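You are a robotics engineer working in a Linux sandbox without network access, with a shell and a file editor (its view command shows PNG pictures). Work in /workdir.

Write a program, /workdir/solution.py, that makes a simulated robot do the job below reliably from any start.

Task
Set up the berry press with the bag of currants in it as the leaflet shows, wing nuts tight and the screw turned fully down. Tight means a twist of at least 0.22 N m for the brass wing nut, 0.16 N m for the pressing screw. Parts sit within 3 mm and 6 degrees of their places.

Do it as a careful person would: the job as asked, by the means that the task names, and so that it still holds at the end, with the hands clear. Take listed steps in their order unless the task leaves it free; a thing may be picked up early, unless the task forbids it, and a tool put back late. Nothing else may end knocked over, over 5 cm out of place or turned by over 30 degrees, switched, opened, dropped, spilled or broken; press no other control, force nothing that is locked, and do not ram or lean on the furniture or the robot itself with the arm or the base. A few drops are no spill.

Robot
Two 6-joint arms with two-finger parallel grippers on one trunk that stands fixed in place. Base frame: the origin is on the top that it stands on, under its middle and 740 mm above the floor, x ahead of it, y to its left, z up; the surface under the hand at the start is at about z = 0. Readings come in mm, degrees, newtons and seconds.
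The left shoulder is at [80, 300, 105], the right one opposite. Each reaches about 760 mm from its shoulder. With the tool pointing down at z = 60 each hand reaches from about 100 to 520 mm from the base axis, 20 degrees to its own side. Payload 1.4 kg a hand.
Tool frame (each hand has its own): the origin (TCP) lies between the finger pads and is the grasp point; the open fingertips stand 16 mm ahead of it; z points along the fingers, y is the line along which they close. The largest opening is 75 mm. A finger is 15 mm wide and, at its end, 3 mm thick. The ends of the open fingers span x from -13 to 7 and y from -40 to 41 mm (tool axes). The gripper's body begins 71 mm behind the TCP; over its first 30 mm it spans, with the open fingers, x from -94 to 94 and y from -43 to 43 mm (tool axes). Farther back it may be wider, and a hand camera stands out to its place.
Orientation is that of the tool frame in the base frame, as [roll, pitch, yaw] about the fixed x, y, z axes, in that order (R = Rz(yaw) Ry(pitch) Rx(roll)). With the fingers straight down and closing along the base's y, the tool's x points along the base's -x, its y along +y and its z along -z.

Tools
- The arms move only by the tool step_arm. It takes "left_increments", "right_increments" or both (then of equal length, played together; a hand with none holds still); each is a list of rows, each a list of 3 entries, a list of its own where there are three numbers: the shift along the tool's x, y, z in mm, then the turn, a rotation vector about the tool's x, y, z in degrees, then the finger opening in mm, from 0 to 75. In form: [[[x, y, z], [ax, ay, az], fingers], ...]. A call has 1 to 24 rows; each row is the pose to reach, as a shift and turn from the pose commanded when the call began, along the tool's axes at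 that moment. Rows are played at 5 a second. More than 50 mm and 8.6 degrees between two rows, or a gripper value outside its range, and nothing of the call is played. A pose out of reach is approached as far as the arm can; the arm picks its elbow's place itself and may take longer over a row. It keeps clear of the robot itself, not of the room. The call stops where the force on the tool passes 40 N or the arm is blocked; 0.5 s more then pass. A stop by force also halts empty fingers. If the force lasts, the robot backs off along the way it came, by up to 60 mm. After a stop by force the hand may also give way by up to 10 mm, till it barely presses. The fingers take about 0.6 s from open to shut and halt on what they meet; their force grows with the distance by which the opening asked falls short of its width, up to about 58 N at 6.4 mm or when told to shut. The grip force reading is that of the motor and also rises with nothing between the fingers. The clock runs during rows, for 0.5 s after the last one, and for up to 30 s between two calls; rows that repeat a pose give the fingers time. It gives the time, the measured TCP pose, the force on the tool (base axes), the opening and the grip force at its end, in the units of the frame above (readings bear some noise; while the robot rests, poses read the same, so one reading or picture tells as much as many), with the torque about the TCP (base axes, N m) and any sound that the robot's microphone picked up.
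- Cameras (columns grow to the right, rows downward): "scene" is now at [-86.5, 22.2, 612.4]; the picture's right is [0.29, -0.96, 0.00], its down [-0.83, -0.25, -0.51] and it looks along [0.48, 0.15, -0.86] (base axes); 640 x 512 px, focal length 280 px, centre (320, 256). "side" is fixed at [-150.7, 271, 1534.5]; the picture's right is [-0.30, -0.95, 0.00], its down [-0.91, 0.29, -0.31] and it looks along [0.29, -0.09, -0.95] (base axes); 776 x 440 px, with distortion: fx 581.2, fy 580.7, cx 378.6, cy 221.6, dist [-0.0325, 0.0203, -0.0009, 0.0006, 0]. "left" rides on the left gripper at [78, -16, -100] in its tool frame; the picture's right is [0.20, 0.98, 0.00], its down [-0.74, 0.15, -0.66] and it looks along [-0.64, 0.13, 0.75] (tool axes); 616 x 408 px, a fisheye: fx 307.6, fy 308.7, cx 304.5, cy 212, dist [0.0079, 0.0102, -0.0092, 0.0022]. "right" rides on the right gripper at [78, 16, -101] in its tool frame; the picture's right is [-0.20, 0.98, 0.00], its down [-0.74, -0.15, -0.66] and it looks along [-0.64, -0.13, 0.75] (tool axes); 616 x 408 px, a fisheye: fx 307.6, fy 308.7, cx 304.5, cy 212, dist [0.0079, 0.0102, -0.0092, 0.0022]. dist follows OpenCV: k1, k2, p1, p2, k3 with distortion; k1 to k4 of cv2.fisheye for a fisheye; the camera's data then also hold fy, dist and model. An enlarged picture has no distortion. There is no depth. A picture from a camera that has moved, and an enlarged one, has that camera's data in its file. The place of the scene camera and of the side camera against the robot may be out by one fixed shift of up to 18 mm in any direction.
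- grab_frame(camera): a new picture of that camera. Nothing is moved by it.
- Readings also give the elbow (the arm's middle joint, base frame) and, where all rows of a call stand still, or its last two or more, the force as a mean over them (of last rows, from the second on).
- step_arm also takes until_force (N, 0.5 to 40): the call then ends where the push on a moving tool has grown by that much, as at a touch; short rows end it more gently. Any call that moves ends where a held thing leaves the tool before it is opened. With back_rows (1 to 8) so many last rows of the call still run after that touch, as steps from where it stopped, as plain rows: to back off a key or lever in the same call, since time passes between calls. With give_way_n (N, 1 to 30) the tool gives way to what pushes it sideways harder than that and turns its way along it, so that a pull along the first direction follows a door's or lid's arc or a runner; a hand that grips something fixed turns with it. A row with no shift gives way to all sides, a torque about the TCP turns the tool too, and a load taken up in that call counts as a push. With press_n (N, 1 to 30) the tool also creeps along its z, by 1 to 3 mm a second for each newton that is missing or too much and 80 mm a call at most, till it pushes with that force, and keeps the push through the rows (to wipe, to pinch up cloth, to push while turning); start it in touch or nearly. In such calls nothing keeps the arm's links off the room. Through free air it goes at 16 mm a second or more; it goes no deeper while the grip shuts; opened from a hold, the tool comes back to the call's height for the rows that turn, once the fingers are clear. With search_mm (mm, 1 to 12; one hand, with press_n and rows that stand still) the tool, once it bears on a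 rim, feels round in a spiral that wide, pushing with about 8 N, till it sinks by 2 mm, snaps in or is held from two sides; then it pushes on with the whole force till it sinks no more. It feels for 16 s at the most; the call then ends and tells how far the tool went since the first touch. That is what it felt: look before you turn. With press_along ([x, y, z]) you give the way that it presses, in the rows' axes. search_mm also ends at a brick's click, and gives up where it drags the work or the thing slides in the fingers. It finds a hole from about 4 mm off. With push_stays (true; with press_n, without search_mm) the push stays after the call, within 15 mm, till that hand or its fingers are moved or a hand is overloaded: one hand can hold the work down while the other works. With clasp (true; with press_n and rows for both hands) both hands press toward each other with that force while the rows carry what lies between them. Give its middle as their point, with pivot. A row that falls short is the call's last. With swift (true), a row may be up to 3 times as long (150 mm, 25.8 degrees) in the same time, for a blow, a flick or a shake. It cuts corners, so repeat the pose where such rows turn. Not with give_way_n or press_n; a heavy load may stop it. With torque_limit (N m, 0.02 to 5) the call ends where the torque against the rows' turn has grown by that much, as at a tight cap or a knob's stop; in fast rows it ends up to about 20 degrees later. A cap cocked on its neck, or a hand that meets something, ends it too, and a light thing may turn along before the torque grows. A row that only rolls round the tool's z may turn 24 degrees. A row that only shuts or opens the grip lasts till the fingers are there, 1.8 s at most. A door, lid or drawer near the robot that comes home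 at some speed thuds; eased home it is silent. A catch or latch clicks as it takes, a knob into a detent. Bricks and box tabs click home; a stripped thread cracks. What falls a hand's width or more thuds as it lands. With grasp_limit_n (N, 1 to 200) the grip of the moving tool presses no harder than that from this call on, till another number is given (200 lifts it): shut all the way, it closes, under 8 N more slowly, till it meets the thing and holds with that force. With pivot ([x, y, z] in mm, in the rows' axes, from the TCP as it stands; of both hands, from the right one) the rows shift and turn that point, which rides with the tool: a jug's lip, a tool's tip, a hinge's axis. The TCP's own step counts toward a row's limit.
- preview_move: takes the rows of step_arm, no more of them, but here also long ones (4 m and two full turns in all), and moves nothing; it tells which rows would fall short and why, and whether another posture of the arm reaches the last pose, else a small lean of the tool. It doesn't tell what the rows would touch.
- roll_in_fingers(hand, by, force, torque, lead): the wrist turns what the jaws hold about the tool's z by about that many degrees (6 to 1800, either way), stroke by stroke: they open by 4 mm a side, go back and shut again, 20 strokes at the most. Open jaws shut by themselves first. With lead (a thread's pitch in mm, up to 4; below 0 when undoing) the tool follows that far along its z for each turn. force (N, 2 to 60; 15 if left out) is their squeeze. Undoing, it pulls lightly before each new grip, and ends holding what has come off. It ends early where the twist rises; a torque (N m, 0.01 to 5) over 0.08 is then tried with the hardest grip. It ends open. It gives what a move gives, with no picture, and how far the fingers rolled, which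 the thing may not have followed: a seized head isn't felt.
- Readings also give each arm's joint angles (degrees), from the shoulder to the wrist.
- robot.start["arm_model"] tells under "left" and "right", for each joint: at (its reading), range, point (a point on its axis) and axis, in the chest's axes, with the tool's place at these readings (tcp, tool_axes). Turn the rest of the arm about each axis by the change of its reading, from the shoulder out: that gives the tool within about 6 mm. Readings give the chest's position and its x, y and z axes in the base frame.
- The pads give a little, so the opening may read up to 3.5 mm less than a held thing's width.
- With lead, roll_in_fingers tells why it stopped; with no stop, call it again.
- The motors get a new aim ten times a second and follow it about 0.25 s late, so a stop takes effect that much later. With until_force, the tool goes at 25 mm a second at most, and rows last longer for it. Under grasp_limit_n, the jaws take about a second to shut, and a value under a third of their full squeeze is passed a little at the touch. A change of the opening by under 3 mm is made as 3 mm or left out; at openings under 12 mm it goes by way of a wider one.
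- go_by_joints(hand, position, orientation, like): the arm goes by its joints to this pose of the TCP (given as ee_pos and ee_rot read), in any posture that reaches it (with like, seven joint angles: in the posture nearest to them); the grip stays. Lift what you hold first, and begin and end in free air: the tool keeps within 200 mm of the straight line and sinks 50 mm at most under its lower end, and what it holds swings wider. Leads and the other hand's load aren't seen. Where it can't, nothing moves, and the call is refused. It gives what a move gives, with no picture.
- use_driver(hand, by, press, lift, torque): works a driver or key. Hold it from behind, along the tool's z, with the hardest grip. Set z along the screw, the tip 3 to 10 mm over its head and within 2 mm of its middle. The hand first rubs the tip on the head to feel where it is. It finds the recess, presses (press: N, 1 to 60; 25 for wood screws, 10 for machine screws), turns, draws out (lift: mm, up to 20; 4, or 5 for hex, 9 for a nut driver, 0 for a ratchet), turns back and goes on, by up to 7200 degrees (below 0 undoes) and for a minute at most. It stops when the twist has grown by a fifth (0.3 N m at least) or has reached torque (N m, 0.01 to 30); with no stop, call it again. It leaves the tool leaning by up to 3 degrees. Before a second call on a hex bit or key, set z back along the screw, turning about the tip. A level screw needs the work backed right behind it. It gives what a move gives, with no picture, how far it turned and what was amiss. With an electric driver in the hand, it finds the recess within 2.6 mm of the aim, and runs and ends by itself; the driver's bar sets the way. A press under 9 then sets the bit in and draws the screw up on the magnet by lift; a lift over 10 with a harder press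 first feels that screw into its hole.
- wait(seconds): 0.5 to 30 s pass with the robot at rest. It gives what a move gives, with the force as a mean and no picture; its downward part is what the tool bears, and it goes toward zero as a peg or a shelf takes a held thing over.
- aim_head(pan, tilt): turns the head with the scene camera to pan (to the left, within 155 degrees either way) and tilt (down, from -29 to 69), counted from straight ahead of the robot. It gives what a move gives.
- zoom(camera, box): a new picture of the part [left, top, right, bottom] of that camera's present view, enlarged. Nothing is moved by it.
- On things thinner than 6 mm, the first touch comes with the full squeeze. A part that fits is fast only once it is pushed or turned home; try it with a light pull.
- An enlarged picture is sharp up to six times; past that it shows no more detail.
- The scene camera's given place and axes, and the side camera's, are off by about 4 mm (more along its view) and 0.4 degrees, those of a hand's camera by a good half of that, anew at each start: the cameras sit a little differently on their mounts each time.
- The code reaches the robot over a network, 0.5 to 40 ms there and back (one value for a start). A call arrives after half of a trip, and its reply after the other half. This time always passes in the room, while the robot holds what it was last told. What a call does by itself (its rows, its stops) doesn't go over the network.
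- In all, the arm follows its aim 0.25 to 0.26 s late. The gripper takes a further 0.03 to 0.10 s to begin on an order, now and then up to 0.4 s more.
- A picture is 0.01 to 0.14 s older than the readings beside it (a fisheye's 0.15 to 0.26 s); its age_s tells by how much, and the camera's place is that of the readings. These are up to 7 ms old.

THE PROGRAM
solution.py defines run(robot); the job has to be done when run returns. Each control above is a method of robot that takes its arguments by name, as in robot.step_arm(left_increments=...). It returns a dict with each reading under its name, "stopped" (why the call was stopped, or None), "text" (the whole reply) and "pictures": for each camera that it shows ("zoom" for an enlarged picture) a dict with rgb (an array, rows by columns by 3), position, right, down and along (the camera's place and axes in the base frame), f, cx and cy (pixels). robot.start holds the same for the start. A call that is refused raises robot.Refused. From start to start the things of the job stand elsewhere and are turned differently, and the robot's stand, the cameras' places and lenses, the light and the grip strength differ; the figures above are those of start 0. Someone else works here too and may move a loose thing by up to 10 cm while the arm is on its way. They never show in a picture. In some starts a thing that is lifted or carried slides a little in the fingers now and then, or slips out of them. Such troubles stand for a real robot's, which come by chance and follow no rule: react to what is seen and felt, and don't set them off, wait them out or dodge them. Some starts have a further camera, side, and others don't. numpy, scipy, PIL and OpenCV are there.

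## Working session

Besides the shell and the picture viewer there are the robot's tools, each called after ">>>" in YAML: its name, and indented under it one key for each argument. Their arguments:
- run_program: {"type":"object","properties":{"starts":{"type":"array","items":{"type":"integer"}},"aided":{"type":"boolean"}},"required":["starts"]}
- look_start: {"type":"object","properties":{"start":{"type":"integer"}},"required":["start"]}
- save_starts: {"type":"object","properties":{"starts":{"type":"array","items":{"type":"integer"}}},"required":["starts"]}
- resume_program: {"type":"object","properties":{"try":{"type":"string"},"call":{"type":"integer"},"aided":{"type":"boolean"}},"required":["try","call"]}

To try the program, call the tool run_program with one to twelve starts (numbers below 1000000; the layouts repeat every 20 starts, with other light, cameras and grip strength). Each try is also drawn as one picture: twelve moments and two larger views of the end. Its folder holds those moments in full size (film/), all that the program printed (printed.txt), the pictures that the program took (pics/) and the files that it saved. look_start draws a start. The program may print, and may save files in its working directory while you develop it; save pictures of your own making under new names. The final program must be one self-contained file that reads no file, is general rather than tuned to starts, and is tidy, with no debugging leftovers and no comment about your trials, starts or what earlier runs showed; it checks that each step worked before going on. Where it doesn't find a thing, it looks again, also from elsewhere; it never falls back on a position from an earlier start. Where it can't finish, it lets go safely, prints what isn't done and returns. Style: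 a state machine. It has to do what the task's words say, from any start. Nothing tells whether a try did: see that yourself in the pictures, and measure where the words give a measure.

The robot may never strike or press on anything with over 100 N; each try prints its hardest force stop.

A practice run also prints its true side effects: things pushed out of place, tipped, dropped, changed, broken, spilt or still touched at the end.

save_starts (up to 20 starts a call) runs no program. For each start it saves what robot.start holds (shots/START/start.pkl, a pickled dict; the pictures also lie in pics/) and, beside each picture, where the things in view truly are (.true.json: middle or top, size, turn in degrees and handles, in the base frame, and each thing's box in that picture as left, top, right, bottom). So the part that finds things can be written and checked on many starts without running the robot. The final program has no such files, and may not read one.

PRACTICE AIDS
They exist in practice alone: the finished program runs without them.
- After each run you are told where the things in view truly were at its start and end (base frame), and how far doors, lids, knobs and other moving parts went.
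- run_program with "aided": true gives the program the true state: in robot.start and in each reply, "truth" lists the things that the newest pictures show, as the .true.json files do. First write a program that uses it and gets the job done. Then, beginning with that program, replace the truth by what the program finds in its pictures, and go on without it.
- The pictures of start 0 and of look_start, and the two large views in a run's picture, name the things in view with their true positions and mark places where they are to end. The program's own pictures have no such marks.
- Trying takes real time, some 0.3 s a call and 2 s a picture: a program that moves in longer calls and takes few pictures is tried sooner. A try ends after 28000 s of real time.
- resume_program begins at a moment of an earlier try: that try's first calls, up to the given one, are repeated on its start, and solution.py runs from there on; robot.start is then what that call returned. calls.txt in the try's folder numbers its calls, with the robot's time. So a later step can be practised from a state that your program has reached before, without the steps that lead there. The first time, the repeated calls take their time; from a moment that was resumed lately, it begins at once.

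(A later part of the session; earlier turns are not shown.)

```bash
cd /workdir/dev; cat src/h_places.py; sed -n 1,330p src/i_job.py
```

```text
# ---------------------------------------------------------------------------------- the leaflet

GRID_SEAT, HALF_SEAT = RECESS_FLOOR + 0.2, TRAY_FLOOR + 1
PIN_SEAT = HALF_SEAT + TOP_LUG - PIN_SHAFT
BAG_SEAT = GRID_SEAT + GRID_HEIGHT
DISC_SEAT = BAG_SEAT + 53
NUT_START, NUT_SEAT, NUT_PITCH = 168.6, POST_SHOULDER + YOKE_EYE, 1.75
SCREW_START, SCREW_SEAT, SCREW_PITCH = 156.3, DISC_SEAT + 27.5, 6


@dataclass(frozen=True)
class Stop:
    """A point on a part's way, given from its seat. It is steered there to a tolerance, or with none, pushed there.

    A push ends at so much force, and aims beyond the stop where the part has to bear firmly on its seat.
    """
    up: float
    tolerance: float = 0
    aside: float = 0
    guided: bool = True
    hop: float = 0
    speed: float = 25
    force: float = 14
    beyond: float = 0

    @property
    def offset(self):
        return shift(0, self.aside, self.up)


@dataclass(frozen=True, eq=False)
class Step:
    """A step of the leaflet: where a part is put, in the press's axes, and the way by which it comes there.

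    At guided stops the part lines up with those of the guiding steps, in the given shares of their twist.
    A threaded part is then turned down by its travel.
    """
    title: str
    seat: np.ndarray
    way: tuple
    guides: tuple = ()
    shares: tuple = (1, 1, 0, 0, 0, 1)
    travel: float = 0

    @property
    def kind(self):
        return self.title.split()[-1]

    @property
    def seats(self):
        """The seat in each of the turns that it allows."""
        return self.seat @ (turn(Z, np.arange(0, 360, 15)) if self.travel else symmetries(KINDS[self.kind]))


BASKET = ("left half", "right half")
PIN_WAY = (Stop(80), Stop(66, 0.8, hop=6), *(Stop(up, speed=10, force=8) for up in (57, 47, 32, 21, 11)),
           Stop(4, 1.2, guided=False))
NUT_WAY = (Stop(23), Stop(11.5, 0.9, hop=6), Stop(1))
STEPS = (
    Step("grid", shift(z=GRID_SEAT), (Stop(36), Stop(9.5, 1, hop=6), Stop(0.5))),
    Step("left half", shift(z=HALF_SEAT) @ turn(Z, 90), (Stop(32, 0, 7), Stop(13, 2.5, 3), Stop(0.8, 1)),
         ("grid",), (0.6, 0, 0, 0, 0, 0)),
    Step("right half", shift(z=HALF_SEAT) @ turn(Z, -90),
         (Stop(74, 0, -14), Stop(62, 2, -19.5), Stop(30, 2.5, -19.5), Stop(3, 2.5, -19), Stop(0.5, 1.3, -18),
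          Stop(0.5, 1.1, -0.3)), ("left half",), (0.8, 0.5, 1, 0, 0, 0.6)),
    Step("front pin", shift(-LUG_SPACING, 0, PIN_SEAT), PIN_WAY, BASKET),
    Step("back pin", shift(LUG_SPACING, 0, PIN_SEAT), PIN_WAY, BASKET),
    Step("bag", shift(z=BAG_SEAT), (Stop(100), Stop(86, 2.5), Stop(40), Stop(8), Stop(2, 0.8))),
    Step("disc", shift(z=DISC_SEAT), (Stop(48), Stop(32, 0.9, hop=6), Stop(22), Stop(1, guided=False)), BASKET),
    Step("yoke", shift(z=POST_SHOULDER), (Stop(48), Stop(36, 0.8, hop=6), Stop(25), Stop(0.5))),
    Step("left nut", shift(0, POST_SPACING, NUT_START), NUT_WAY, travel=NUT_START - NUT_SEAT),
    Step("right nut", shift(0, -POST_SPACING, NUT_START), NUT_WAY, travel=NUT_START - NUT_SEAT),
    Step("screw", shift(z=SCREW_START), (Stop(22), Stop(10, 1.2, hop=6), Stop(0, beyond=2.5)), ("yoke",),
         travel=SCREW_START - SCREW_SEAT),
)
PARTS = ("grid", "half 1", "half 2", "pin 1", "pin 2", "bag", "disc", "yoke", "nut 1", "nut 2", "screw")


# ---------------------------------------------------------------------------------- the job

SLIP = np.array([1.5, 0.2, 1.5, 0.5, 3, 0.5])
SETTLING = np.array([1.5, 1.5, 2, 1, 1, 1])
PLACE_SHIFT, PLACE_TURN, LUG_MISS = 2.4, 4.5, 1.7
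STRAY, HINDRANCE = 6, 16
NUT_TWIST, SCREW_TWIST = 0.36, 0.3
MOST_ATTEMPTS, MOST_TROUBLES, MOST_CORRECTIONS = 30, 9, 2
WRISTS = ((0, 0), (40, 70), (-40, 70), (-40, -70), (40, -70))
SET_DOWN = (Stop(25), Stop(1, 2.5))
CORRECTION = (Stop(1), Stop(0.8, 0.9, guided=False))


class Job:
    """The state machine. Each state is a method that returns the next one."""

    def __init__(self, robot):
        self.belief = Belief()
        self.rig = Rig(robot, self.belief)
        self.eyes = Eyes(self.rig)
        self.done = {}
        self.attempts, self.troubles, self.corrections = Counter(), Counter(), Counter()
        self.name = self.move = self.way = self.hand = self.turning = self.held_gap = None
        self.banned = []

    @property
    def step(self):
        return next((step for step in STEPS if step.title not in self.done), None)

    @property
    def kind(self):
        return self.name.split()[0]

    @property
    def title(self):
        return self.step.title if self.step else "end"

    def run(self):
        state = self.begin
        while state:
            if state in (self.plan, self.hunt):
                self.attempts[self.title] += 1
                if self.attempts[self.title] > MOST_ATTEMPTS:
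                    state = self.give_up
            try:
                state = state()
            except Trouble as trouble:
                state = self.react(state, trouble)

    def react(self, state, trouble):
        print(f"{self.title}: {trouble}")
        self.troubles[self.title] += 1
        if state == self.finish:
            return self.report
        if state == self.give_up or self.step is None:
            return self.finish
        if self.troubles[self.title] > MOST_TROUBLES:
            return self.give_up
        return self.recover if "press" in self.belief.places else self.survey

    # ---- finding things

    def begin(self):
        for hand in SIDE:
            self.rig.travel(hand, [self.belief.joints[hand] - (0, 30, 0, 0, 0, 0), park_joints(hand)], [ROW_SHIFT] * 2)
        return self.survey

    def survey(self):
        self.eyes.survey()
        if "press" not in self.belief.places or not self.eyes.glance("press"):
            raise Trouble("the press is not to be seen")
        return self.calibrate

    def calibrate(self):
        """Learn each arm's errors by looking at the press in different postures."""
        for hand, wrist in itertools.product(SIDE, WRISTS):
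            if picture := self.look_from(hand, self.belief.middle("press"), 270, wrist):
                self.eyes.measure(picture, "press")
        return self.sweep

    def sweep(self):
        """Look with the hands' cameras for whatever the head has not found."""
        for hand, (x, y) in itertools.product(reversed(SIDE), SWEEP):
            point = np.array([x, y * SIDE[hand], 0])
            if self.belief.missing and (picture := self.look_from(hand, point, 330)):
                self.eyes.take_stock(picture, point)
                self.eyes.identify_missing([self.eyes.top_view(picture, point, 170)])
        return self.plan

    def hunt(self):
        """The part is not where it was thought to be. It may have fallen into its place, or gone with the holder."""
        if self.belief.places[self.name].parent == "holder":
            self.name = "holder"
        over_seat = norm((inv(self.step.seat) @ self.belief.relative(self.name, "press"))[:2, 3]) < 40
        self.belief.forget(self.name)
        return self.audit if over_seat and self.seek_seated() else self.search

    def search(self):
        """Look for the missing part: from several sides where it was last seen, then farther and farther off."""
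        centre = self.belief.last_seen.get(self.name, self.belief.middle("press")) * (1, 1, 0)
        near, far = hands_near(centre)
        lookouts = [(near, centre, WRISTS[0]), ("scene", centre, None), (near, centre, WRISTS[1]),
                    (near, centre, WRISTS[3]), (far, centre, WRISTS[0])]
        lookouts += sorted([("scene", np.array([x, y, 0]), None) for x, y in TILES]
                           + [(hand, np.array([x, y * SIDE[hand], 0]), WRISTS[0]) for hand in SIDE for x, y in SWEEP],
                           key=lambda lookout: norm(lookout[1] - centre))
        for camera, point, wrist in lookouts:
            if camera == "scene":
                self.park()
            picture = self.look_from(camera, point, 330, wrist) if wrist else self.rig.close_up(point + (0, 0, 20), 250)
            if picture:
                self.eyes.take_stock(picture, point)
                if self.name in self.belief.places or self.eyes.discover(self.name, picture, point):
                    self.eyes.identify_missing([self.eyes.top_view(picture, point, 180)])
                    if self.confirm():
                        return self.audit
                    self.belief.forget(self.name)
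        self.belief.last_seen[self.name] = centre
        raise Trouble(f"the {self.kind} is not to be seen")

    def confirm(self):
        """Look closely, from two sides, at the part that seems to be found. Says if it is."""
        name, seen = self.name, []
        for hand, wrist in itertools.product(hands_near(self.belief.middle(name)), (WRISTS[2], WRISTS[4], WRISTS[0])):
            if sum(seen) < 2 and len(seen) < 3 and (picture := self.look_from(hand, self.belief.middle(name), 250, wrist)):
                matched = self.eyes.follow(picture, name, None, LEANING / 3 if any(seen) else LEANING)
                matched = self.eyes.mistaken(picture, name, fallen=True) or matched
                seen.append(matched and self.eyes.tint(picture, name) > LEAST_TINT)
        return sum(seen) >= min(len(seen), 2) and Surroundings(self.belief, name).support(self.belief.pose(name), 8)

    def audit(self):
        """The part is found. See if it is in its place, and if the halves that no pin holds yet have kept theirs."""
        if self.nearly_seated(self.name) and not self.step.travel:
            self.done[self.title] = self.name
        titles = [title for title in BASKET if title in self.done and "front pin" not in self.done]
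        picture = titles and self.overlook(self.belief.middle("press"))
        for title in titles:
            if not self.watch(picture, self.done[title]):
                self.name = self.done.pop(title)
                return self.hunt
        return self.plan

    def look_from(self, hand, point, distance, wrist=WRISTS[0]):
        """A picture of a point from above, between a hand's open fingers. None if the hand can't get there."""
        joints = viewpoint(self.belief, hand, point, distance, wrist)
        if joints is None:
            return None
        self.take_hand(hand)
        self.rig.go(hand, joints, above_all=True)
        if self.rig.asked_gap[hand] < WIDE_OPEN:
            self.rig.grip(hand, WIDE_OPEN)
        return self.rig.picture(hand)

    def overlook(self, point):
        """A picture from above of a point of the press."""
        point = (*point[:2], max(point[2] + 20, 120))
        picture = self.look_from(self.hand, point, 230) or self.look_from(other_hand(self.hand), point, 230)
        return picture or self.rig.picture(self.hand)

    def seek_seated(self):
        """Look from above for the part in its place. Says if it is there."""
        picture = self.overlook((self.anchor() @ self.step.seat)[:3, 3])
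        self.eyes.measure(picture, "press")
        yaws = np.arange(0, 180, 30) if kind_of(self.name).period == 180 else [0]
        heights = np.arange(PIN_SHAFT // 4 * 4 * (self.kind == "pin"), -self.step.travel - 2, -4)
        return self.find_seated(picture, heights, yaws, FAIR_MATCH)

    def take_hand(self, hand):
        """Work with this hand from now on, the other being out of the way."""
        self.rig.park(other_hand(hand))
        self.hand = hand

    def park(self):
        for hand in SIDE:
            self.rig.park(hand)

    # ---- choosing a move

    def misfit(self, title):
        """The motion, in the press's axes, from a step's nearest seat to where its part is."""
        seats, pose = next(step.seats for step in STEPS if step.title == title), self.belief.relative(self.done[title], "press")
        return pose @ inv(seats[abs(wrap(yaw_of(seats) - yaw_of(pose))).argmin()])

    def anchor(self, guided=True):
        """The axes in which the present step's seat is given: the press's, moved along with the guides."""
        pivot = shift(*self.step.seat[:3, 3])
        errors = [untwist(inv(pivot) @ self.misfit(guide) @ pivot) for guide in self.step.guides if guided]
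        error = twist(np.mean(errors or [np.zeros(6)], 0) * self.step.shares)
        return self.belief.pose("press") @ pivot @ error @ inv(pivot)

    def target(self, stop):
        """The pose of the part at a stop of its way."""
        base = self.anchor(stop.guided or self.step.title == "right half") if self.move.final else HERE
        return base @ stop.offset @ self.move.seat

    def nearly_seated(self, name):
        """Whether a part is so near the present step's seat that it only has to be set right."""
        step, pose = self.step, inv(self.step.seat) @ self.belief.relative(name, "press")
        return (name.startswith(step.kind) and -step.travel - 6 < pose[2, 3] < step.way[1].up
                and norm(pose[:2, 3]) < (30 if step.kind == "half" else 9)
                and tilt_of(pose) < (2.5 if step.kind in ("grid", "half") else 15)
                and (step.kind != "half" or abs(yaw_of(pose)) < 45))

    def plan(self):
        self.review()
        step = self.step
        if step is None:
            return self.finish
        names = [name for name in PARTS if name.startswith(step.kind) and name not in self.done.values()]
        known = [name for name in names if name in self.belief.places]
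        if not known:
            self.name = "holder" if "holder" in self.belief.missing else names[0]
            return self.search
        seated = [name for name in known if self.nearly_seated(name)]
        if seated and step.travel:
            self.name = seated[0]
            return self.prepare_nut if step.kind == "nut" else self.prepare_screw
        self.way = CORRECTION if seated else step.way
        seats = self.anchor() @ step.seats
        if seated:
            turned = abs(wrap(yaw_of(seats) - yaw_of(self.belief.pose(seated[0]))))
            seats = seats[turned <= max(turned.min(), 20)]
        offsets = self.anchor() @ np.array([stop.offset for stop in self.way]) @ inv(self.anchor())
        for slack in (0,) if seated else (0, 4, 8):
            moves = {name: plan_move(self.belief, name, offsets @ seats[:, None], bool(seated), self.banned, slack)
                     for name in seated or known}
            if any(moves.values()):
                break
        else:
            if seated and self.corrections[step.title]:
                self.done[step.title] = seated[0]
                return self.plan
            self.name = known[self.troubles[step.title] % len(known)]
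            raise Trouble(f"no hand can take the {step.kind} to its place")
        self.name, self.move = min(((name, move) for name, move in moves.items() if move), key=lambda pair: pair[1].cost)
        if self.move.final:
            self.move.seat = inv(self.way[-1].offset) @ inv(self.anchor()) @ self.move.seat
        else:
            self.way = SET_DOWN
        place = self.belief.places[self.name]
        place.remainder = place.remainder @ self.move.symmetry
        self.take_hand(self.move.hand)
        return self.approach

    # ---- picking up

    def grasping(self, distance=0):
        return back_off(self.belief.pose(self.name) @ self.move.grasp.tool, distance, self.move.grasp.rise)

    def look_at_pick(self, doubt=0, picture=None):
        """Measure the part that is about to be taken, and what it stands in. Says if it was seen."""
        picture = picture or self.rig.picture(self.hand)
        parent = self.belief.places[self.name].parent
        if parent != "table":
            seen = self.eyes.measure(picture, parent, on_top(doubt, doubt) * (parent == "holder"))
            return self.eyes.measure(picture, self.name) or (seen and parent == "press")
        return self.eyes.follow(picture, self.name, on_top(doubt, doubt), LEANING)

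    def approach(self):
        self.rig.asked_gap[self.hand] = self.move.grasp.opening
        self.rig.go(self.hand, self.belief.joints_for(self.hand, self.grasping(HOVER)))
        picture = self.rig.picture(self.hand)
        if not self.look_at_pick(3, picture):
            return self.hunt
        if self.belief.places[self.name].parent == "table" and self.eyes.mistaken(picture, self.name):
            raise Trouble(f"the {self.kind} is turned otherwise than it seemed")
        return self.grasp

    def grasp(self):
        hand, grasp = self.hand, self.move.grasp
        self.rig.glide(hand, self.grasping(18), 40)
        if not self.look_at_pick(0.5):
            return self.hunt
        for _ in range(4):
            self.rig.glide(hand, self.grasping(), 30)
            self.look_at_pick()
            if norm(self.grasping()[:3, 3] - self.belief.pose(hand)[:3, 3]) < 1.5:
                break
        gap = self.rig.grip(hand, 0, 3, grasp_limit_n=kind_of(self.name).squeeze)
        if not grasp.width - 4.5 < gap < grasp.width + 3.5:
            raise Trouble(f"the fingers shut to {gap:.0f} mm, not on the {self.kind}")
        self.belief.hand_on(self.name, hand, inv(grasp.tool), (1, 0, 1, 0, 1, grasp.round), (0.5, 0.3, 0.5, 1, 1, 1),
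                            inv(grasp.tool) @ grasp.frame)
        if self.way is CORRECTION:
            self.look(SLIP)
            return self.fit
        self.rig.nudge(hand, (0, 0, self.move.lift), 50)
        self.look(SLIP)
        return self.carry

    # ---- putting down

    def gripping(self):
        return self.rig.gap[self.hand] > min(self.move.grasp.width - 4, 5)

    def watch(self, picture, name):
        """Measure a part that has been put in its place. A half is light, and a touch may swing it."""
        return self.eyes.follow(picture, name, on_top(0.3, 0.2), on_top(1, 1) * (4 if "half" in name else 1))

    def look(self, doubt):
        """Measure the held part in the fingers, and what it goes to."""
        if not self.gripping():
            raise Trouble(f"the {self.kind} has slipped out of the fingers")
        picture = self.rig.picture(self.hand)
        if self.move.final and norm(self.belief.relative(self.name, "press")[:2, 3]) < 130:
            self.eyes.measure(picture, "press")
            for guide in self.step.guides:
                self.watch(picture, self.done[guide])
        return self.eyes.follow(picture, self.name, doubt, 4 * SLIP)

    def placing(self, stop, deeper=0):
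        return shift(z=-deeper) @ self.target(stop) @ self.belief.relative(self.hand, self.name)

    def miss(self, stop):
        """How far the foot of the part is from a stop: sideways, and its highest point upward."""
        kind = kind_of(self.name)
        foot = kind.shape.corners[kind.shape.corners[:, 2] < 1]
        misses = apply(self.belief.pose(self.name), foot) - apply(self.target(stop), foot)
        return norm(misses[:, :2]).max() if kind.period else norm(misses[:, :2].mean(0)), misses[:, 2].mean()

    def hindered(self):
        """Whether the held part has run into something, which pushes on the tool or prises the fingers apart."""
        return norm(self.rig.force(self.hand)) > HINDRANCE or self.rig.gap[self.hand] > self.held_gap + 1.5

    def steer(self, stop):
        """Bring the held part to a stop, looking and correcting. Says if it got there."""
        for attempt in range(10):
            self.rig.glide(self.hand, self.placing(stop), 30, stop.hop)
```

```bash
cd /workdir/dev; sed -n 331,660p src/i_job.py
```

```text
            if not self.look(SLIP / 4):
                return False
            sideways, upward = self.miss(stop)
            if max(sideways, abs(upward) / 2) < stop.tolerance * (1 + 0.08 * attempt):
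                return True
            if self.hindered() or attempt and sideways > 1.5 * STRAY:
                break
        return stop is self.way[-1] and sideways < STRAY and upward < 2.5

    def push(self, stop):
        """Lower the held part to a stop, along whatever guides it. Says if it got there."""
        for deeper in (0, 2.5, 5):
            if self.miss(stop)[1] > min(deeper, 2.5):
                aim = self.rig.readings_for(self.hand, self.placing(stop, stop.beyond + deeper))
                self.rig.line(self.hand, aim, stop.speed, until_force=stop.force)
                self.look(SLIP / 3)
        if self.miss(stop)[1] > 2.5 and self.troubles[self.title] % 2:
            self.rig.feel(self.hand)
            self.look(SLIP)
        sideways, upward = self.miss(stop)
        return sideways < STRAY and upward <= 2.5

    def carry(self):
        self.rig.go(self.hand, self.belief.joints_for(self.hand, self.placing(self.way[0])))
        if not self.look(SLIP):
            raise Trouble(f"the {self.kind} is not to be seen in the fingers")
        return self.fit

    def fit(self):
        if self.move.final and self.way is not CORRECTION and self.lug_gap() > 2 * LUG_MISS:
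            return self.set_aside
        self.held_gap, trail = self.rig.gap[self.hand], []
        for stop in self.way[1:]:
            trail.append(self.rig.read[self.hand])
            if not (self.steer(stop) if stop.tolerance else self.push(stop)):
                self.rig.line(self.hand, [self.rig.read[self.hand], *trail[::-1]], 40)
                raise Trouble(f"the {self.kind} does not go into its place")
        return self.release

    def release(self):
        hand, grasp = self.hand, self.move.grasp
        self.rig.relax(hand)
        self.rig.grip(hand, grasp.opening)
        self.belief.hand_on(self.name, "press" if self.move.final else "table", self.move.seat, ON_TOP, SETTLING)
        self.rig.glide(hand, back_off(self.belief.pose(hand), HOVER, grasp.rise))
        if self.move.final:
            return self.check
        return self.plan if self.look_at_pick() else self.hunt

    # ---- checking

    def astray(self, step, name):
        """How far a part is from its place, as a share of what is put up with."""
        kind = kind_of(name)
        pose = inv(shift(z=-step.travel) @ step.seat) @ self.belief.relative(name, "press")
        turned = wrap(yaw_of(pose), kind.period) if kind.period and not step.travel else 0
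        middle = kind.shape.centre * (1 if step.kind == "half" else (0, 0, 1))
        shifted = (apply(pose, [middle])[0] - middle) * (1, 1, 0.7)
        return max(norm(shifted) / PLACE_SHIFT, np.hypot(turned, tilt_of(pose)) / PLACE_TURN)

    def lugs(self):
        """For both halves, how far the lugs that still have to be pinned are from their places."""
        lugs = np.outer((1,) if "front pin" in self.done else (1, -1), (LUG_SPACING, 0, 0)) + (0, 0, HALF_SEAT + TOP_LUG)
        return np.array([apply(self.misfit(title), lugs) - lugs for title in BASKET])[..., :2]

    def lug_gap(self):
        return norm(np.subtract(*self.lugs())).max() if self.step and self.step.kind == "pin" else 0

    def review(self):
        """Take up again a step whose part is not quite in its place, while it can still be got at."""
        count = len(self.done)
        if any(step.title not in self.done for step in STEPS[:count]):
            return
        steps = [step for k, step in enumerate(STEPS[:count])
                 if k == count - 1 or step.kind == "pin" or step.kind == "half" and STEPS[count - 1].title == "back pin"]
        faults = [step.title for step in steps if not step.travel and self.astray(step, self.done[step.title]) > 1]
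        if self.lug_gap() > LUG_MISS:
            faults = [BASKET[k] for k in np.argsort(-norm(self.lugs()).max(1))] + faults
        for title in faults:
            if self.corrections[title] < MOST_CORRECTIONS:
                self.corrections[title] += 1
                del self.done[title]
                return

    def inspect(self, picture):
        """Measure the press, the basket and the present part. Says if that was seen."""
        self.eyes.measure(picture, "press")
        for name in self.done.values():
            if name.startswith(("half", "pin")):
                self.watch(picture, name)
        return self.eyes.follow(picture, self.name, None, (2, 2, 8, 3, 3, 3))

    def check(self):
        """See that the part has come to rest in its place, and that those before it have kept theirs."""
        seen = self.inspect(self.rig.picture(self.hand))
        if self.kind == "pin":
            seen = self.inspect(self.overlook(self.belief.middle("press"))) or seen
        if not seen:
            return self.hunt
        if not self.step.travel:
            self.done[self.title] = self.name
        return self.plan

    # ---- turning the nuts

    def height_left(self):
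        return self.belief.relative(self.name, "press")[2, 3] - self.step.seat[2, 3] + self.step.travel

    def turned(self, degrees, pitch, doubt):
        """Note that the threaded part has been turned clockwise."""
        place = self.belief.places[self.name]
        place.remainder = place.remainder @ shift(z=-pitch * degrees / 360) @ turn(Z, -degrees)
        self.belief.loosen(self.name, (0.03, 0.03, 0.05 + pitch / 20, 0.05, 0.05, doubt))

    def find_seated(self, picture, heights, yaws, least=GOOD_MATCH):
        """Look for the part in its place, at these heights and turns from its seat. Says if it is there."""
        poses = inv(self.belief.pose("press")) @ self.anchor() @ self.step.seat @ shift(z=heights)[:, None] @ turn(Z, yaws)
        sigmas = (0.5, 0.5, 1.5, 0.8, 0.8, 12) if self.step.travel else (2.5, 2.5, 2, 2, 2, 12 * bool(kind_of(self.name).period))
        return self.eyes.choose(picture, self.name, "press", poses.reshape(-1, 4, 4), sigmas, least)

    def look_at_thread(self, afresh=False):
        picture = self.rig.picture(self.hand)
        self.eyes.measure(picture, "press")
        if afresh or not self.eyes.follow(picture, self.name, None, (0.5, 0.5, 2, 0.5, 0.5, 25)):
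            yaws = yaw_of(self.belief.relative(self.name, "press")) + np.arange(0, 180, 30)
            if not self.find_seated(picture, [self.height_left() - self.step.travel], yaws):
                raise Trouble(f"the {self.kind} is not to be seen on its thread")

    def around(self, bearings, up=0):
        """The readings for the turning tool at bearings about the threaded part."""
        centre = shift(*self.belief.pose(self.name)[:3, 3])
        return self.rig.readings_for(self.hand, self.turning.tools(centre @ shift(z=up), bearings))

    def bearing(self):
        return self.turning.bearing(self.belief.pose(self.name), self.belief.pose(self.hand))

    def resistance(self):
        """The torque about the threaded part's axis that the tool meets in turning clockwise."""
        lever = (self.belief.pose(self.hand)[:3, 3] - self.belief.pose(self.name)[:3, 3]) / 1000
        return self.rig.reply[self.hand + "_moment"][2] + np.cross(lever, self.rig.force(self.hand))[2]

    def enter(self, bearing, gap):
        """Bring the turning tool down beside the threaded part."""
        self.take_hand(self.turning.hand)
        self.rig.grip(self.hand, gap, grasp_limit_n=10)
        self.rig.go(self.hand, solve(shoulder(self.hand), self.around(bearing, ENTRY_HEIGHT)))
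        self.look_at_thread(afresh=True)
        self.rig.line(self.hand, self.around(bearing), 40)
        self.rig.settle(self.hand)
        self.look_at_thread()

    def leave(self):
        """Let go of the threaded part, and count it as done if it is down."""
        self.rig.nudge(self.hand, (0, 0, ENTRY_HEIGHT), 40)
        self.look_at_thread()
        if self.height_left() > 2.5:
            raise Trouble(f"the {self.kind} is stuck {self.height_left():.0f} mm above its seat")
        if self.kind == "screw":
            self.inspect(self.overlook(self.belief.middle("press")))
        self.done[self.title] = self.name
        return self.plan

    def prepare_nut(self):
        self.turning = plan_strokes(self.belief, self.name, self.height_left())
        self.enter(self.turning.entry, NUT_OPENING)
        return self.wind

    def swing(self, end, stride, sink=0, **options):
        start = self.bearing()
        shares = np.r_[np.linspace(0, 1, int(abs(end - start) / stride) + 2)[1:], 1]
        return self.rig.play(self.hand, self.around(start + shares * (end - start), -sink * shares), **options)

    def wind(self):
        """One stroke: take the nut by its hub or across its wings, and swing round it."""
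        hand, turning = self.hand, self.turning
        if len(turning.drags) > MOST_STROKES:
            raise Trouble("the nut turns without getting tight")
        bearings = np.arange(turning.first, turning.last, -2)
        skews = abs(wrap(bearings - yaw_of(self.belief.pose(self.name)), 180))
        start = bearings[np.argmax((skews < 18) | (skews > 82))]
        self.swing(start, 7.5)
        self.rig.settle(hand)
        self.rig.grip(hand, 0, grasp_limit_n=60)
        start, slow = self.bearing(), self.height_left() < 1.3
        stopped = self.swing(turning.last, 2.5 if slow else 7.5, NUT_PITCH * (start - turning.last) / 360, torque_limit=0.2)
        tight = stopped and self.height_left() < 3 and self.tighten_nut()
        if not stopped:
            turning.drags.append(self.resistance())
        self.turned(start - self.bearing(), NUT_PITCH, 5)
        self.rig.grip(hand, NUT_OPENING)
        if tight:
            self.swing(turning.entry, 7.5)
            return self.leave
        turning.drags += [0.1] * bool(stopped)
        self.look_at_thread()
        return self.wind

    def tighten_nut(self):
        """Twist on in small steps till the nut is tight. Says if it is."""
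        needed, pivot = NUT_TWIST + self.turning.drag, shift(*self.belief.pose(self.name)[:3, 3] - self.rig.offset(self.hand))
        for _ in range(14):
            if self.resistance() > needed or self.bearing() < self.turning.last - 3:
                break
            if self.rig.line(self.hand, pivot @ turn(Z, -1.5) @ inv(pivot) @ self.rig.aim[self.hand], 20):
                break
        tight = self.resistance() > needed
        self.rig.line(self.hand, self.rig.read[self.hand], 20)
        return tight

    # ---- turning the screw

    def bar(self):
        """The bearing of that end of the screw's bar which is pushed away from the robot."""
        return self.turning.entry + wrap(yaw_of(self.belief.pose(self.name)) - self.turning.entry, 180)

    def prepare_screw(self):
        self.turning = plan_stirring(self.belief, self.name, self.height_left())
        self.enter(self.bar() + 55, 0)
        return self.stir

    def follow_bar(self):
        """Note how far the fingers have pushed the bar on."""
        ahead = wrap(yaw_of(self.belief.pose(self.name)) - self.bearing() + BAR_LEAD - 30, 180) + 30
        self.turned(max(ahead, 0), SCREW_PITCH, 4)

    def stir(self):
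        """Push the screw's bar round with the shut fingers, till it holds them back."""
        turning, bearing = self.turning, self.bearing()
        for _ in range(3):
            if len(turning.drags) > MOST_STIRS:
                raise Trouble("the screw turns without getting tight")
            angles = np.linspace(0, 40 if self.height_left() < 2.5 else 60, 4)[1:]
            stopped = self.rig.play(self.hand, self.around(bearing - angles, -SCREW_PITCH * angles / 360))
            bearing -= angles[-1]
            self.follow_bar()
            if stopped or wrap(self.bearing() - bearing) > 28:
                return self.tighten_screw
            turning.drags.append(self.resistance())
        self.look_at_thread()
        return self.stir

    def tighten_screw(self):
        """Push the bar on, away from the robot, where the fingers can't ride up on it, till the screw is tight."""
        hand = self.hand
        self.rig.line(hand, self.around(self.bearing() + 25), 40)
        self.look_at_thread()
        if abs(wrap(self.bar() + 45 - self.bearing())) > 90:
            self.rig.nudge(hand, (0, 0, ENTRY_HEIGHT), 40)
            self.enter(self.bar() + 45, 0)
        start, needed = self.bar(), SCREW_TWIST + self.turning.drag
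        self.rig.line(hand, self.around(start + np.array([BAR_LEAD, 5])), 30)
        for _ in range(14):
            tangent = -turn(Z, self.bearing() - BAR_LEAD)[:3, 1]
            if self.resistance() > needed or wrap(start - self.bearing()) > 15 or self.rig.nudge(hand, 3.5 * tangent):
                break
        tight = self.resistance() > needed
        self.follow_bar()
        self.rig.line(hand, self.around(self.bearing() + 25), 40)
        if tight:
            return self.leave
        self.turning.drags += [self.turning.drag] * 5
        self.look_at_thread()
        return self.stir

    # ---- when something has gone wrong, and at the end

    def recover(self):
        hand = self.hand
        if hand and self.belief.held_by(hand):
            if not self.gripping():
                self.rig.pause(1)
                return self.hunt
            if not self.look(SLIP):
                grasp = self.move.grasp
                self.belief.put(self.name, hand, inv(grasp.tool), 2 * SLIP, inv(grasp.tool) @ grasp.frame)
                self.look(SLIP)
            if self.way is CORRECTION:
                return self.release
            self.rig.nudge(hand, (0, 0, 15))
            return self.set_aside if self.troubles[self.title] % 3 == 0 else self.carry
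        if hand and not self.rig.parked(hand):
            self.rig.relax(hand)
            self.rig.grip(hand, min(self.rig.gap[hand] + 20, WIDE_OPEN))
            self.rig.nudge(hand, (0, 0, 15))
        if self.name in self.belief.places and self.name not in self.done.values():
            if self.move:
                self.banned.append((self.move.hand, self.move.grasp))
            self.park()
            if not self.eyes.glance(self.name, on_top(3, 10)):
                return self.hunt
        return self.plan

    def set_aside(self):
        """Put the held part down on the table, to take it afresh."""
        self.banned.append((self.hand, self.move.grasp))
        move = plan_rest(self.belief, self.name, self.hand, self.move.grasp)
        if move:
            self.move, self.way = move, SET_DOWN
        return self.carry

    def give_up(self):
        if self.hand and self.belief.held_by(self.hand) and self.gripping():
            self.set_aside()
            self.carry()
            self.fit()
            self.release()
        return self.finish

    def finish(self):
        for hand in SIDE:
            if self.belief.held_by(hand):
                self.rig.grip(hand, WIDE_OPEN)
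                del self.belief.places[self.belief.held_by(hand)]
        self.park()
        return self.report

    def report(self):
        undone = [step.title for step in STEPS
                  if step.title not in self.done or self.astray(step, self.done[step.title]) > 3 / PLACE_SHIFT]
        print("Not done: " + ", ".join(undone) if undone else "The press is set up.")


def run(robot):
    Job(robot).run()
```

```bash
cd /workdir/dev; cat src/g_eyes.py src/f_rig.py
```

```text
# ---------------------------------------------------------------------------------- seeing

GOOD_MATCH, FAIR_MATCH, SURE_MATCH, CONVINCING = 0.42, 0.5, 0.55, 0.68
LIKELY, LEAST_TINT = 0.3, 0.25
HEAD_PLAY = 3
LEANING = np.array([3, 3, 3, 6, 6, 6])
LEDGES = (0, 10, 40, 105, 127)
TILES = tuple((x, y) for y in range(600, -601, -300) for x in (190, 490))
SWEEP = ((450, 180), (480, 450), (330, 680), (100, 600), (250, 420), (150, 150))


def model_noise(shape, pose):
    """The covariance of a body's twist that the flaws of its model leave, most along the line of sight."""
    sight = shape.centre - inv(pose)[:3, 3]
    noise = np.diag([0.2 ** 2] * 3 + [np.degrees(0.15 / shape.radius) ** 2] * 3)
    noise[:3, :3] += np.outer(sight, sight) * (0.15 / shape.radius) ** 2
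    lever = np.eye(6)
    lever[:3, 3:] = np.radians(np.cross(np.eye(3), shape.centre))
    return lever @ noise @ lever.T


def on_top(spread, turned):
    """The sigmas of a thing that can slide on what it stands on."""
    return np.array([spread, spread, 0, 0, 0, turned])


@dataclass
class Guess:
    """Where a picture suggests that a thing lies: flat on the table, or leaning on something."""
    score: float
    pose: np.ndarray
    picture: Picture
    leaning: bool = False
    quality: float = 0


def best_of(guesses, count, possible, least=LIKELY):
    """So many of the guesses with the highest scores, among those whose poses are possible."""
    ranked = sorted((guess for guess in guesses if guess.score > least), key=lambda guess: -guess.score)
    return list(itertools.islice((guess for guess in ranked if possible(guess.pose)), count))


class Surroundings:
    """The other things, by which to judge where one thing can be."""

    def __init__(self, belief, name):
        self.points = kind_of(name).shape.cloud(kind_of(name).shape.radius / 10)
        self.tree = cKDTree(np.vstack([apply(belief.pose(other), kind_of(other).shape.cloud(3))
                                       for other in belief.places if other != name]))

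    def near(self, pose, distance):
        return self.tree.query(apply(pose, self.points), distance_upper_bound=distance)[0] < distance

    def admit(self, pose):
        return self.near(pose, 5).mean() < 0.2

    def support(self, pose, tolerance):
        """Whether the thing's middle is over what it touches."""
        points = apply(pose, self.points)
        touching = points[self.near(pose, tolerance) | (points[:, 2] < tolerance)] - points.mean(0)
        return (touching @ turn(Z, np.arange(0, 360, 30))[:, :3, 0].T).max(0, initial=-np.inf).min() > -tolerance / 2


class Eyes:
    """Finds and measures things in pictures, and tells the belief."""

    def __init__(self, rig):
        self.rig, self.belief = rig, rig.belief

    def cover(self, picture, but=()):
        """A test for points, in the camera's axes, that the robot or a thing hides."""
        eye = inv(self.belief.eye(picture))
        bodies = [(kind_of(name).shape, eye @ self.belief.pose(name)) for name in self.belief.places if name not in but]
        bodies += [(gripper_shape(round(self.rig.gap[hand])), eye @ self.belief.pose(hand)) for hand in SIDE]
        bodies.append((MAST, eye))
        centres, radii = [], []
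        for hand in SIDE:
            points, sizes = balls_at(hand, 0, self.belief.frames(hand))
            thick = sizes > (40 if hand == picture.camera else 14.5)
            centres.append(apply(eye, points[thick]))
            radii.append(sizes[thick])
        return lambda points: hidden(points, bodies) | behind_balls(points, np.vstack(centres), np.concatenate(radii))

    def match(self, picture, name):
        """The best fit of a thing near where it is expected, with what the filter needs to use it."""
        pose, slopes = self.belief.linearise(
            lambda state: inv(self.belief.eye(picture, state)) @ self.belief.pose(name, state))
        shape = kind_of(name).shape
        noise = model_noise(shape, pose)
        covariance = slopes @ self.belief.covariance @ slopes.T + noise
        found = Fit(picture, shape, pose, covariance, self.cover(picture, [name])).best()
        if found and not kind_of(name).period:
            found.information[5] = found.information[:, 5] = 0
        return found, pose, slopes, noise

    def tint(self, picture, name):
        """How much of its colour a thing shows where it is thought to be; NaN if too little of it is in view."""
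        kind = kind_of(name)
        surface = kind.shape.cloud(kind.shape.radius / 12)
        points = apply(inv(self.belief.eye(picture)) @ self.belief.pose(name), surface)
        pixels = picture.project(points)
        seen = picture.shows(pixels) & ~self.cover(picture)(points)
        if seen.sum() < 8:
            return np.nan
        columns, rows = pixels[seen].round().astype(int).T
        return picture.colours[kind.colours(surface[seen]), rows, columns].mean() if kind.colour else 1

    def absorb(self, found, pose, slopes, noise):
        noise = noise + np.linalg.inv(found.information + 1e-4 * np.eye(6))
        self.belief.observe(slopes, untwist(inv(pose) @ found.pose), noise)

    def measure(self, picture, name, doubt=None, least=GOOD_MATCH):
        """Refine a thing's place from a picture. With doubt, it may have moved that much. Says if it was seen."""
        before = self.belief.covariance.copy()
        if doubt is not None:
            self.belief.loosen(name, doubt)
        match = self.match(picture, name)
        if match[0] is None or match[0].quality < least * kind_of(name).clarity:
            self.belief.covariance = before
            return False
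        self.absorb(*match)
        return True

    def follow(self, picture, name, doubt, most):
        """Measure a thing that has moved little, as a rule, but may have moved more."""
        clarity = kind_of(name).clarity
        before, matches = self.belief.covariance.copy(), []
        for sigmas, handicap in ((np.zeros(6) if doubt is None else doubt, 0), (most, 0.06)):
            self.belief.loosen(name, sigmas)
            match = self.match(picture, name)
            quality = match[0].quality - handicap if match[0] else 0
            matches.append((quality, sigmas, match))
            self.belief.covariance = before.copy()
            if quality > 0.62 * clarity:
                break
        quality, sigmas, match = max(matches, key=lambda entry: entry[0])
        if quality < GOOD_MATCH * clarity:
            return False
        self.belief.loosen(name, sigmas)
        self.absorb(*match)
        return True

    def mistaken(self, picture, name, fallen=False):
        """Turn a thing to that one of its likenesses which the picture bears out best. Says if it was wrong."""
        kind, place, before = kind_of(name), self.belief.places[name], self.belief.covariance.copy()
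        remainder, turns = place.remainder, list(turn(Z, kind.likenesses))
        if fallen and kind is KINDS["half"]:
            turns.append(shift(z=HALF_HEIGHT) @ turn(X, 180))
        self.belief.loosen(name, on_top(1.5, 6))

        def quality(other):
            place.remainder = remainder @ other
            found = self.match(picture, name)[0]
            return found.quality - 0.02 * (other is not HERE) if found else 0

        best = max([HERE, *turns], key=quality) if turns else HERE
        place.remainder = remainder @ best
        if best is HERE:
            self.belief.covariance = before
        else:
            self.measure(picture, name)
        return best is not HERE

    def glance(self, name, doubt=None, least=GOOD_MATCH):
        """Measure a thing in a close-up of the scene camera."""
        picture = self.rig.close_up(self.belief.middle(name), kind_of(name).shape.radius + 25)
        return self.measure(picture, name, doubt, least)

    def top_view(self, picture, centre, reach, margin=180, but=()):
        return TopView(picture, self.belief.eye(picture), self.cover(picture, but), centre, reach, margin)

    def suppose(self, name, guess):
        """Put a thing where it is guessed to be, and fit it to the picture."""
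        self.belief.put(name, "table", guess.pose, LEANING if guess.leaning else on_top(5, 5))
        sight = self.belief.middle(name) - self.belief.eye(guess.picture)[:3, 3]
        self.belief.loosen_along(name, 12 * guess.leaning * sight / norm(sight))
        return self.match(guess.picture, name)

    def sift(self, name, guesses):
        """Those guesses that their pictures bear out."""
        for guess in guesses:
            found = self.suppose(name, guess)[0]
            guess.quality = found.quality / kind_of(name).clarity - 0.04 * guess.leaning if found else 0
            del self.belief.places[name]
        return [guess for guess in guesses if guess.quality >= SURE_MATCH]

    def adopt(self, name, guesses):
        """Place a thing by the best of the guesses. Says if there is any."""
        if not guesses:
            return False
        guess = max(guesses, key=lambda guess: guess.score + guess.quality)
        match, picture = self.suppose(name, guess), guess.picture
        self.belief.loosen(name, on_top(40, 20))
        self.absorb(*match)
        self.mistaken(picture, name)
        self.belief.loosen(name, on_top(HEAD_PLAY, 1) * (picture.camera == "scene"))
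        if name == "holder":
            self.look_into_holder(picture if picture.camera != "scene" else
                                  self.rig.close_up(self.belief.middle(name) + (0, 0, 20), 100))
        return True

    def identify(self, name, views):
        """Find a missing thing that lies in its usual way on the table."""
        kind, others = kind_of(name), Surroundings(self.belief, name)
        guesses = [Guess(score, pose, view.picture) for view in views
                   for score, pose in view.search(kind, kind.lying(kind.rests[0]))]
        if self.adopt(name, self.sift(name, best_of(guesses, 5, others.admit))):
            for view in views:
                body = (kind.shape, inv(self.belief.eye(view.picture)) @ self.belief.pose(name))
                view.hide(lambda points: hidden(points, [body]))

    def discover(self, name, picture, point):
        """Look round a point for a missing thing, however it lies and whatever it lies on. Says if it was found."""
        kind, others = kind_of(name), Surroundings(self.belief, name)
        unlike = [other for other in self.belief.places if other == "press" or not kind.looks_like(kind_of(other))]
        view = self.top_view(picture, point, 180, but=unlike if kind.colour else ())

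        def stable(pose):
            return others.support(pose, 14)

        guesses = best_of([Guess(score, pose, picture, level > 0) for rest, level in itertools.product(kind.rests, LEDGES)
                           for score, pose in view.search(kind, kind.lying(rest, level))], 20, stable, 0.6 * LIKELY)
        likely = best_of(guesses, 6, stable)
        good = self.sift(name, likely + [replace(guess, leaning=True) for guess in likely if not guess.leaning])
        if name != "holder" and all(guess.quality < CONVINCING for guess in good):
            spots = []
            for guess in guesses:
                spot = apply(guess.pose, [kind.shape.centre])[0]
                if len(spots) < 2 and all(norm(view.seen_at(spot, 0) - view.seen_at(other, 0)) > 40 for other, _ in spots):
                    spots.append((spot, apply(guess.pose, kind.shape.corners)[:, 2].min()))
            leaning = [Guess(*view.search_cell(kind, kind.lying(attitude, level), spot, 24)[0], picture, True)
                       for spot, level in spots for attitude in kind.attitudes]
            good += self.sift(name, best_of(leaning, 8, stable))
        return self.adopt(name, good)

    def identify_missing(self, views):
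        for name in THINGS:
            if name in self.belief.missing and ("holder" in self.belief.places or not name.startswith("pin")):
                self.identify(name, views)

    def take_stock(self, picture, point):
        """Measure the loose things round a point, forget those that have plainly gone, and look into the holder."""
        for name in THINGS[1:]:
            place = self.belief.places.get(name)
            if place and place.parent == "table" and norm(self.belief.middle(name) - point) < 250:
                if not self.measure(picture, name, on_top(2, 2), SURE_MATCH) and self.tint(picture, name) < LEAST_TINT / 2:
                    self.belief.forget(name)
                elif name == "holder":
                    self.look_into_holder(picture)

    def choose(self, picture, name, parent, poses, sigmas, least=SURE_MATCH):
        """Place a thing at that one of the poses on its parent which the picture bears out best. Says if any is."""
        def quality(pose):
            self.belief.put(name, parent, pose, sigmas)
            found = self.match(picture, name)[0]
            return found.quality if found else 0

        self.belief.put(name, parent, max(poses, key=quality) if len(poses) > 1 else poses[0], sigmas)
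        if not self.measure(picture, name, least=least) or self.tint(picture, name) < LEAST_TINT:
            del self.belief.places[name]
        return name in self.belief.places

    def look_into_holder(self, picture):
        """Find the pins in their holes, and the screw if it stands in its own."""
        if not self.measure(picture, "holder", on_top(1, 1)):
            return
        pins = [name for name in self.belief.missing if name.startswith("pin")]
        taken = [self.belief.relative(name, "holder") for name in self.belief.places if name.startswith("pin")]
        for hole in PIN_HOLES:
            if pins and all(norm(pose[:2, 3] - hole[:2, 3]) > 10 for pose in taken):
                if self.choose(picture, pins[0], "holder", [hole], (0.6, 0.6, 0.3, 1.5, 1.5, 0), GOOD_MATCH):
                    pins.pop(0)
        if "screw" in self.belief.missing:
            self.choose(picture, "screw", "holder", SCREW_HOLE @ turn(Z, np.arange(0, 180, 30)), (0.7, 0.7, 0.3, 1.5, 1.5, 12), 0.65)

    def survey(self):
        """Set the scene camera right by the arms' feet, then find the things on the table."""
        for hand in SIDE:
            self.belief.put("foot " + hand, "table", shift(*shoulder(hand)[:2, 3]), np.zeros(6))
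            self.glance("foot " + hand)
        views = [self.top_view(self.rig.close_up((700, y, 60), 420), (800, y), 300, 500) for y in (-300, 300)]
        for name in ("leaflet", "basin"):
            if name not in self.belief.places:
                self.identify(name, views)
        self.identify_missing([self.top_view(self.rig.close_up((*tile, 20), 230), tile, 150) for tile in TILES])


# ---------------------------------------------------------------------------------- the robot

ROW_SHIFT, ROW_TURN, ROWS_PER_CALL, ROWS_PER_SECOND = 48, 8.3, 24, 5


class Rig:
    """The robot's controls. It keeps each tool's commanded pose, its aim, and gives the readings to the belief."""

    def __init__(self, robot, belief):
        self.robot, self.belief = robot, belief
        self.reply, self.read, self.gap = None, {}, {}
        self.asked_gap = dict.fromkeys(SIDE, WIDE_OPEN)
        self.take(robot.start)
        self.aim = dict(self.read)
        self.view = Picture("scene", robot.start["pictures"]["scene"])

    def take(self, reply):
        self.reply = reply
        for hand in SIDE:
            pose = shift(*reply[hand + "_ee_pos"])
            pose[:3, :3] = Rotation.from_euler("xyz", reply[hand + "_ee_rot"], degrees=True).as_matrix()
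            self.read[hand], self.gap[hand] = pose, reply[hand + "_finger_gap"]
            joints = solve(shoulder(hand), pose)
            if np.isfinite(joints).all():
                self.belief.moved(hand, joints)
        return reply

    def force(self, hand):
        return np.array(self.reply[hand + "_ft_force"])

    def play(self, hand, ends, limits=(ROW_SHIFT, ROW_TURN), **options):
        """Command tool poses, given as the readings would give them. Returns why it stopped, or None."""
        if not np.isfinite(ends).all():
            raise Trouble("a pose is out of reach")
        poses = [self.aim[hand]]
        for end in ends:
            step = untwist(inv(poses[-1]) @ end)
            count = int((norm(step.reshape(2, 3)) / limits).max()) + 1
            poses += list(poses[-1] @ twist(np.linspace(0, 1, count + 1)[1:, None] * step))
        for first in range(1, len(poses), ROWS_PER_CALL):
            some = np.array(poses[first:first + ROWS_PER_CALL])
            rows = [[row[:3], row[3:], float(self.asked_gap[hand])] for row in untwist(inv(self.aim[hand]) @ some).tolist()]
            try:
                self.take(self.robot.step_arm(**{hand + "_increments": rows}, **options))
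            except self.robot.Refused as refusal:
                raise Trouble(f"a move was refused: {refusal}") from refusal
            lost = self.reply["stopped"] or "out of reach" in self.reply["text"]
            self.aim[hand] = self.read[hand] if lost else some[-1]
            if self.reply["stopped"]:
                return self.reply["stopped"]
        return None

    def travel(self, hand, waypoints, strides):
        """Move through free air along straight lines in joint space, by so many mm a row."""
        self.aim[hand], poses = self.read[hand], []
        for (start, end), stride in zip(itertools.pairwise([self.belief.joints[hand], *waypoints]), strides):
            fine = links(shoulder(hand), np.linspace(start, end, 60))[-1]
            moves = untwist(inv(fine[:-1]) @ fine[1:])
            sizes = np.maximum(norm(moves[:, :3]) / stride, norm(moves[:, 3:]) / min(ROW_TURN, stride / 3))
            rows = np.r_[0, np.cumsum(sizes + 1e-9)]
            shares = np.interp(np.linspace(0, rows[-1], int(1.05 * rows[-1]) + 2)[1:], rows, np.linspace(0, 1, 60))
            poses += list(links(shoulder(hand), start + shares[:, None] * (end - start))[-1])
        stopped = self.play(hand, poses + poses[-1:])
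        if stopped:
            raise Trouble(f"the {hand} arm was stopped: {stopped}")
        self.settle(hand)

    def go(self, hand, joints, above_all=False):
        """Move to these joint readings by a way that is clear for the arm and for what it holds."""
        held = self.belief.held_by(hand)
        load = apply(self.belief.relative(held, hand), kind_of(held).shape.cloud(7)) if held else None
        gap = self.gap[hand] if held else self.asked_gap[hand]
        route = Room(self.belief, hand, above_all=above_all).route(joints, gap, load) if joint_room(joints) > 0 else None
        if route is None:
            raise Trouble(f"there is no clear way for the {hand} arm")
        out, across, back = route
        self.travel(hand, out + across + back, [13] * len(out) + [30 if held else ROW_SHIFT] * len(across) + [13] * len(back))

    def parked(self, hand):
        return norm(self.belief.joints[hand] - park_joints(hand)) < 10

    def park(self, hand):
        if not self.parked(hand):
            self.go(hand, park_joints(hand), True)

    def readings_for(self, hand, tools):
        return links(shoulder(hand), self.belief.joints_for(hand, tools))[-1]

    def offset(self, hand):
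        """Where the tool truly is, less where it is read to be."""
        return self.belief.pose(hand)[:3, 3] - self.read[hand][:3, 3]

    def settle(self, hand, trust=0.45):
        """In free air, where the tool rests shows where its command aims, but for the scatter of friction."""
        error = untwist(inv(self.aim[hand]) @ self.read[hand])
        self.aim[hand] = self.aim[hand] @ twist(np.interp(norm(error[:3]), (1, 4), (trust, 0.85)) * error)

    def line(self, hand, ends, speed, **options):
        """Move the aim in straight lines to one pose or several. Returns why it stopped, or None."""
        return self.play(hand, np.reshape(ends, (-1, 4, 4)).repeat(2, 0), (speed / ROWS_PER_SECOND, 5), **options)

    def glide(self, hand, tool, speed=60, hop=0):
        """Bring the tool to a pose close by, through free air.

        Coming down on it from a hop leaves the joints' friction as it is on the further way down.
        """
        stopped = self.line(hand, self.readings_for(hand, shift(z=[hop, 0] if hop else [0]) @ tool), speed)
        if stopped:
            raise Trouble(f"the {hand} arm was stopped: {stopped}")
        self.settle(hand, 0.85 if hop else 0.55)

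    def nudge(self, hand, offset, speed=30, **options):
        """Shift the aim, whatever the tool touches. Returns why it stopped, or None."""
        return self.line(hand, shift(*offset) @ self.aim[hand], speed, **options)

    def feel(self, hand):
        """Bear down on the rim that the load stands on, and feel round for the hole."""
        self.relax(hand)
        self.play(hand, [self.aim[hand]] * 4, press_n=6, search_mm=3, press_along=(-self.aim[hand][2, :3]).tolist())
        self.aim[hand] = self.read[hand]

    def relax(self, hand):
        """Stop pushing: take the aim back to where the tool is."""
        if norm(self.aim[hand][:3, 3] - self.read[hand][:3, 3]) > 1.5:
            self.line(hand, self.read[hand], 30)

    def grip(self, hand, gap, rows=1, **options):
        self.asked_gap[hand] = gap
        self.play(hand, [self.aim[hand]] * rows, **options)
        return self.gap[hand]

    def pause(self, seconds):
        self.take(self.robot.wait(seconds=seconds))

    def picture(self, camera):
        return Picture(camera, self.robot.grab_frame(camera=camera)["pictures"][camera])

    def close_up(self, point, radius):
        """An enlarged picture of the scene camera round a point. The head turns there if need be."""
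        def frame():
            centre = apply(inv(self.belief.eye(self.view)), [point])[0]
            pixels = self.view.project(centre + radius * np.vstack([np.eye(3), -np.eye(3)]))
            return pixels.min(0), pixels.max(0)

        if not self.view.shows(np.array(frame()), 0).all():
            ray = np.array(point) - (0, 0, self.view.stated[2, 3])
            pan, tilt = np.degrees([np.arctan2(ray[1], ray[0] + 80), np.arctan2(-ray[2], norm(ray[:2]) + 80)])
            self.take(self.robot.aim_head(pan=float(pan), tilt=float(min(tilt, 66))))
            self.view = self.picture("scene")
        low, high = frame()
        size = self.view.size * np.clip(((high - low) / self.view.size).max(), 1 / 6, 1)
        corner = np.clip((low + high - size) / 2, 0, self.view.size - size)
        reply = self.robot.zoom(camera="scene", box=[*corner.tolist(), *(corner + size).tolist()])
        return Picture("scene", reply["pictures"]["zoom"])
```

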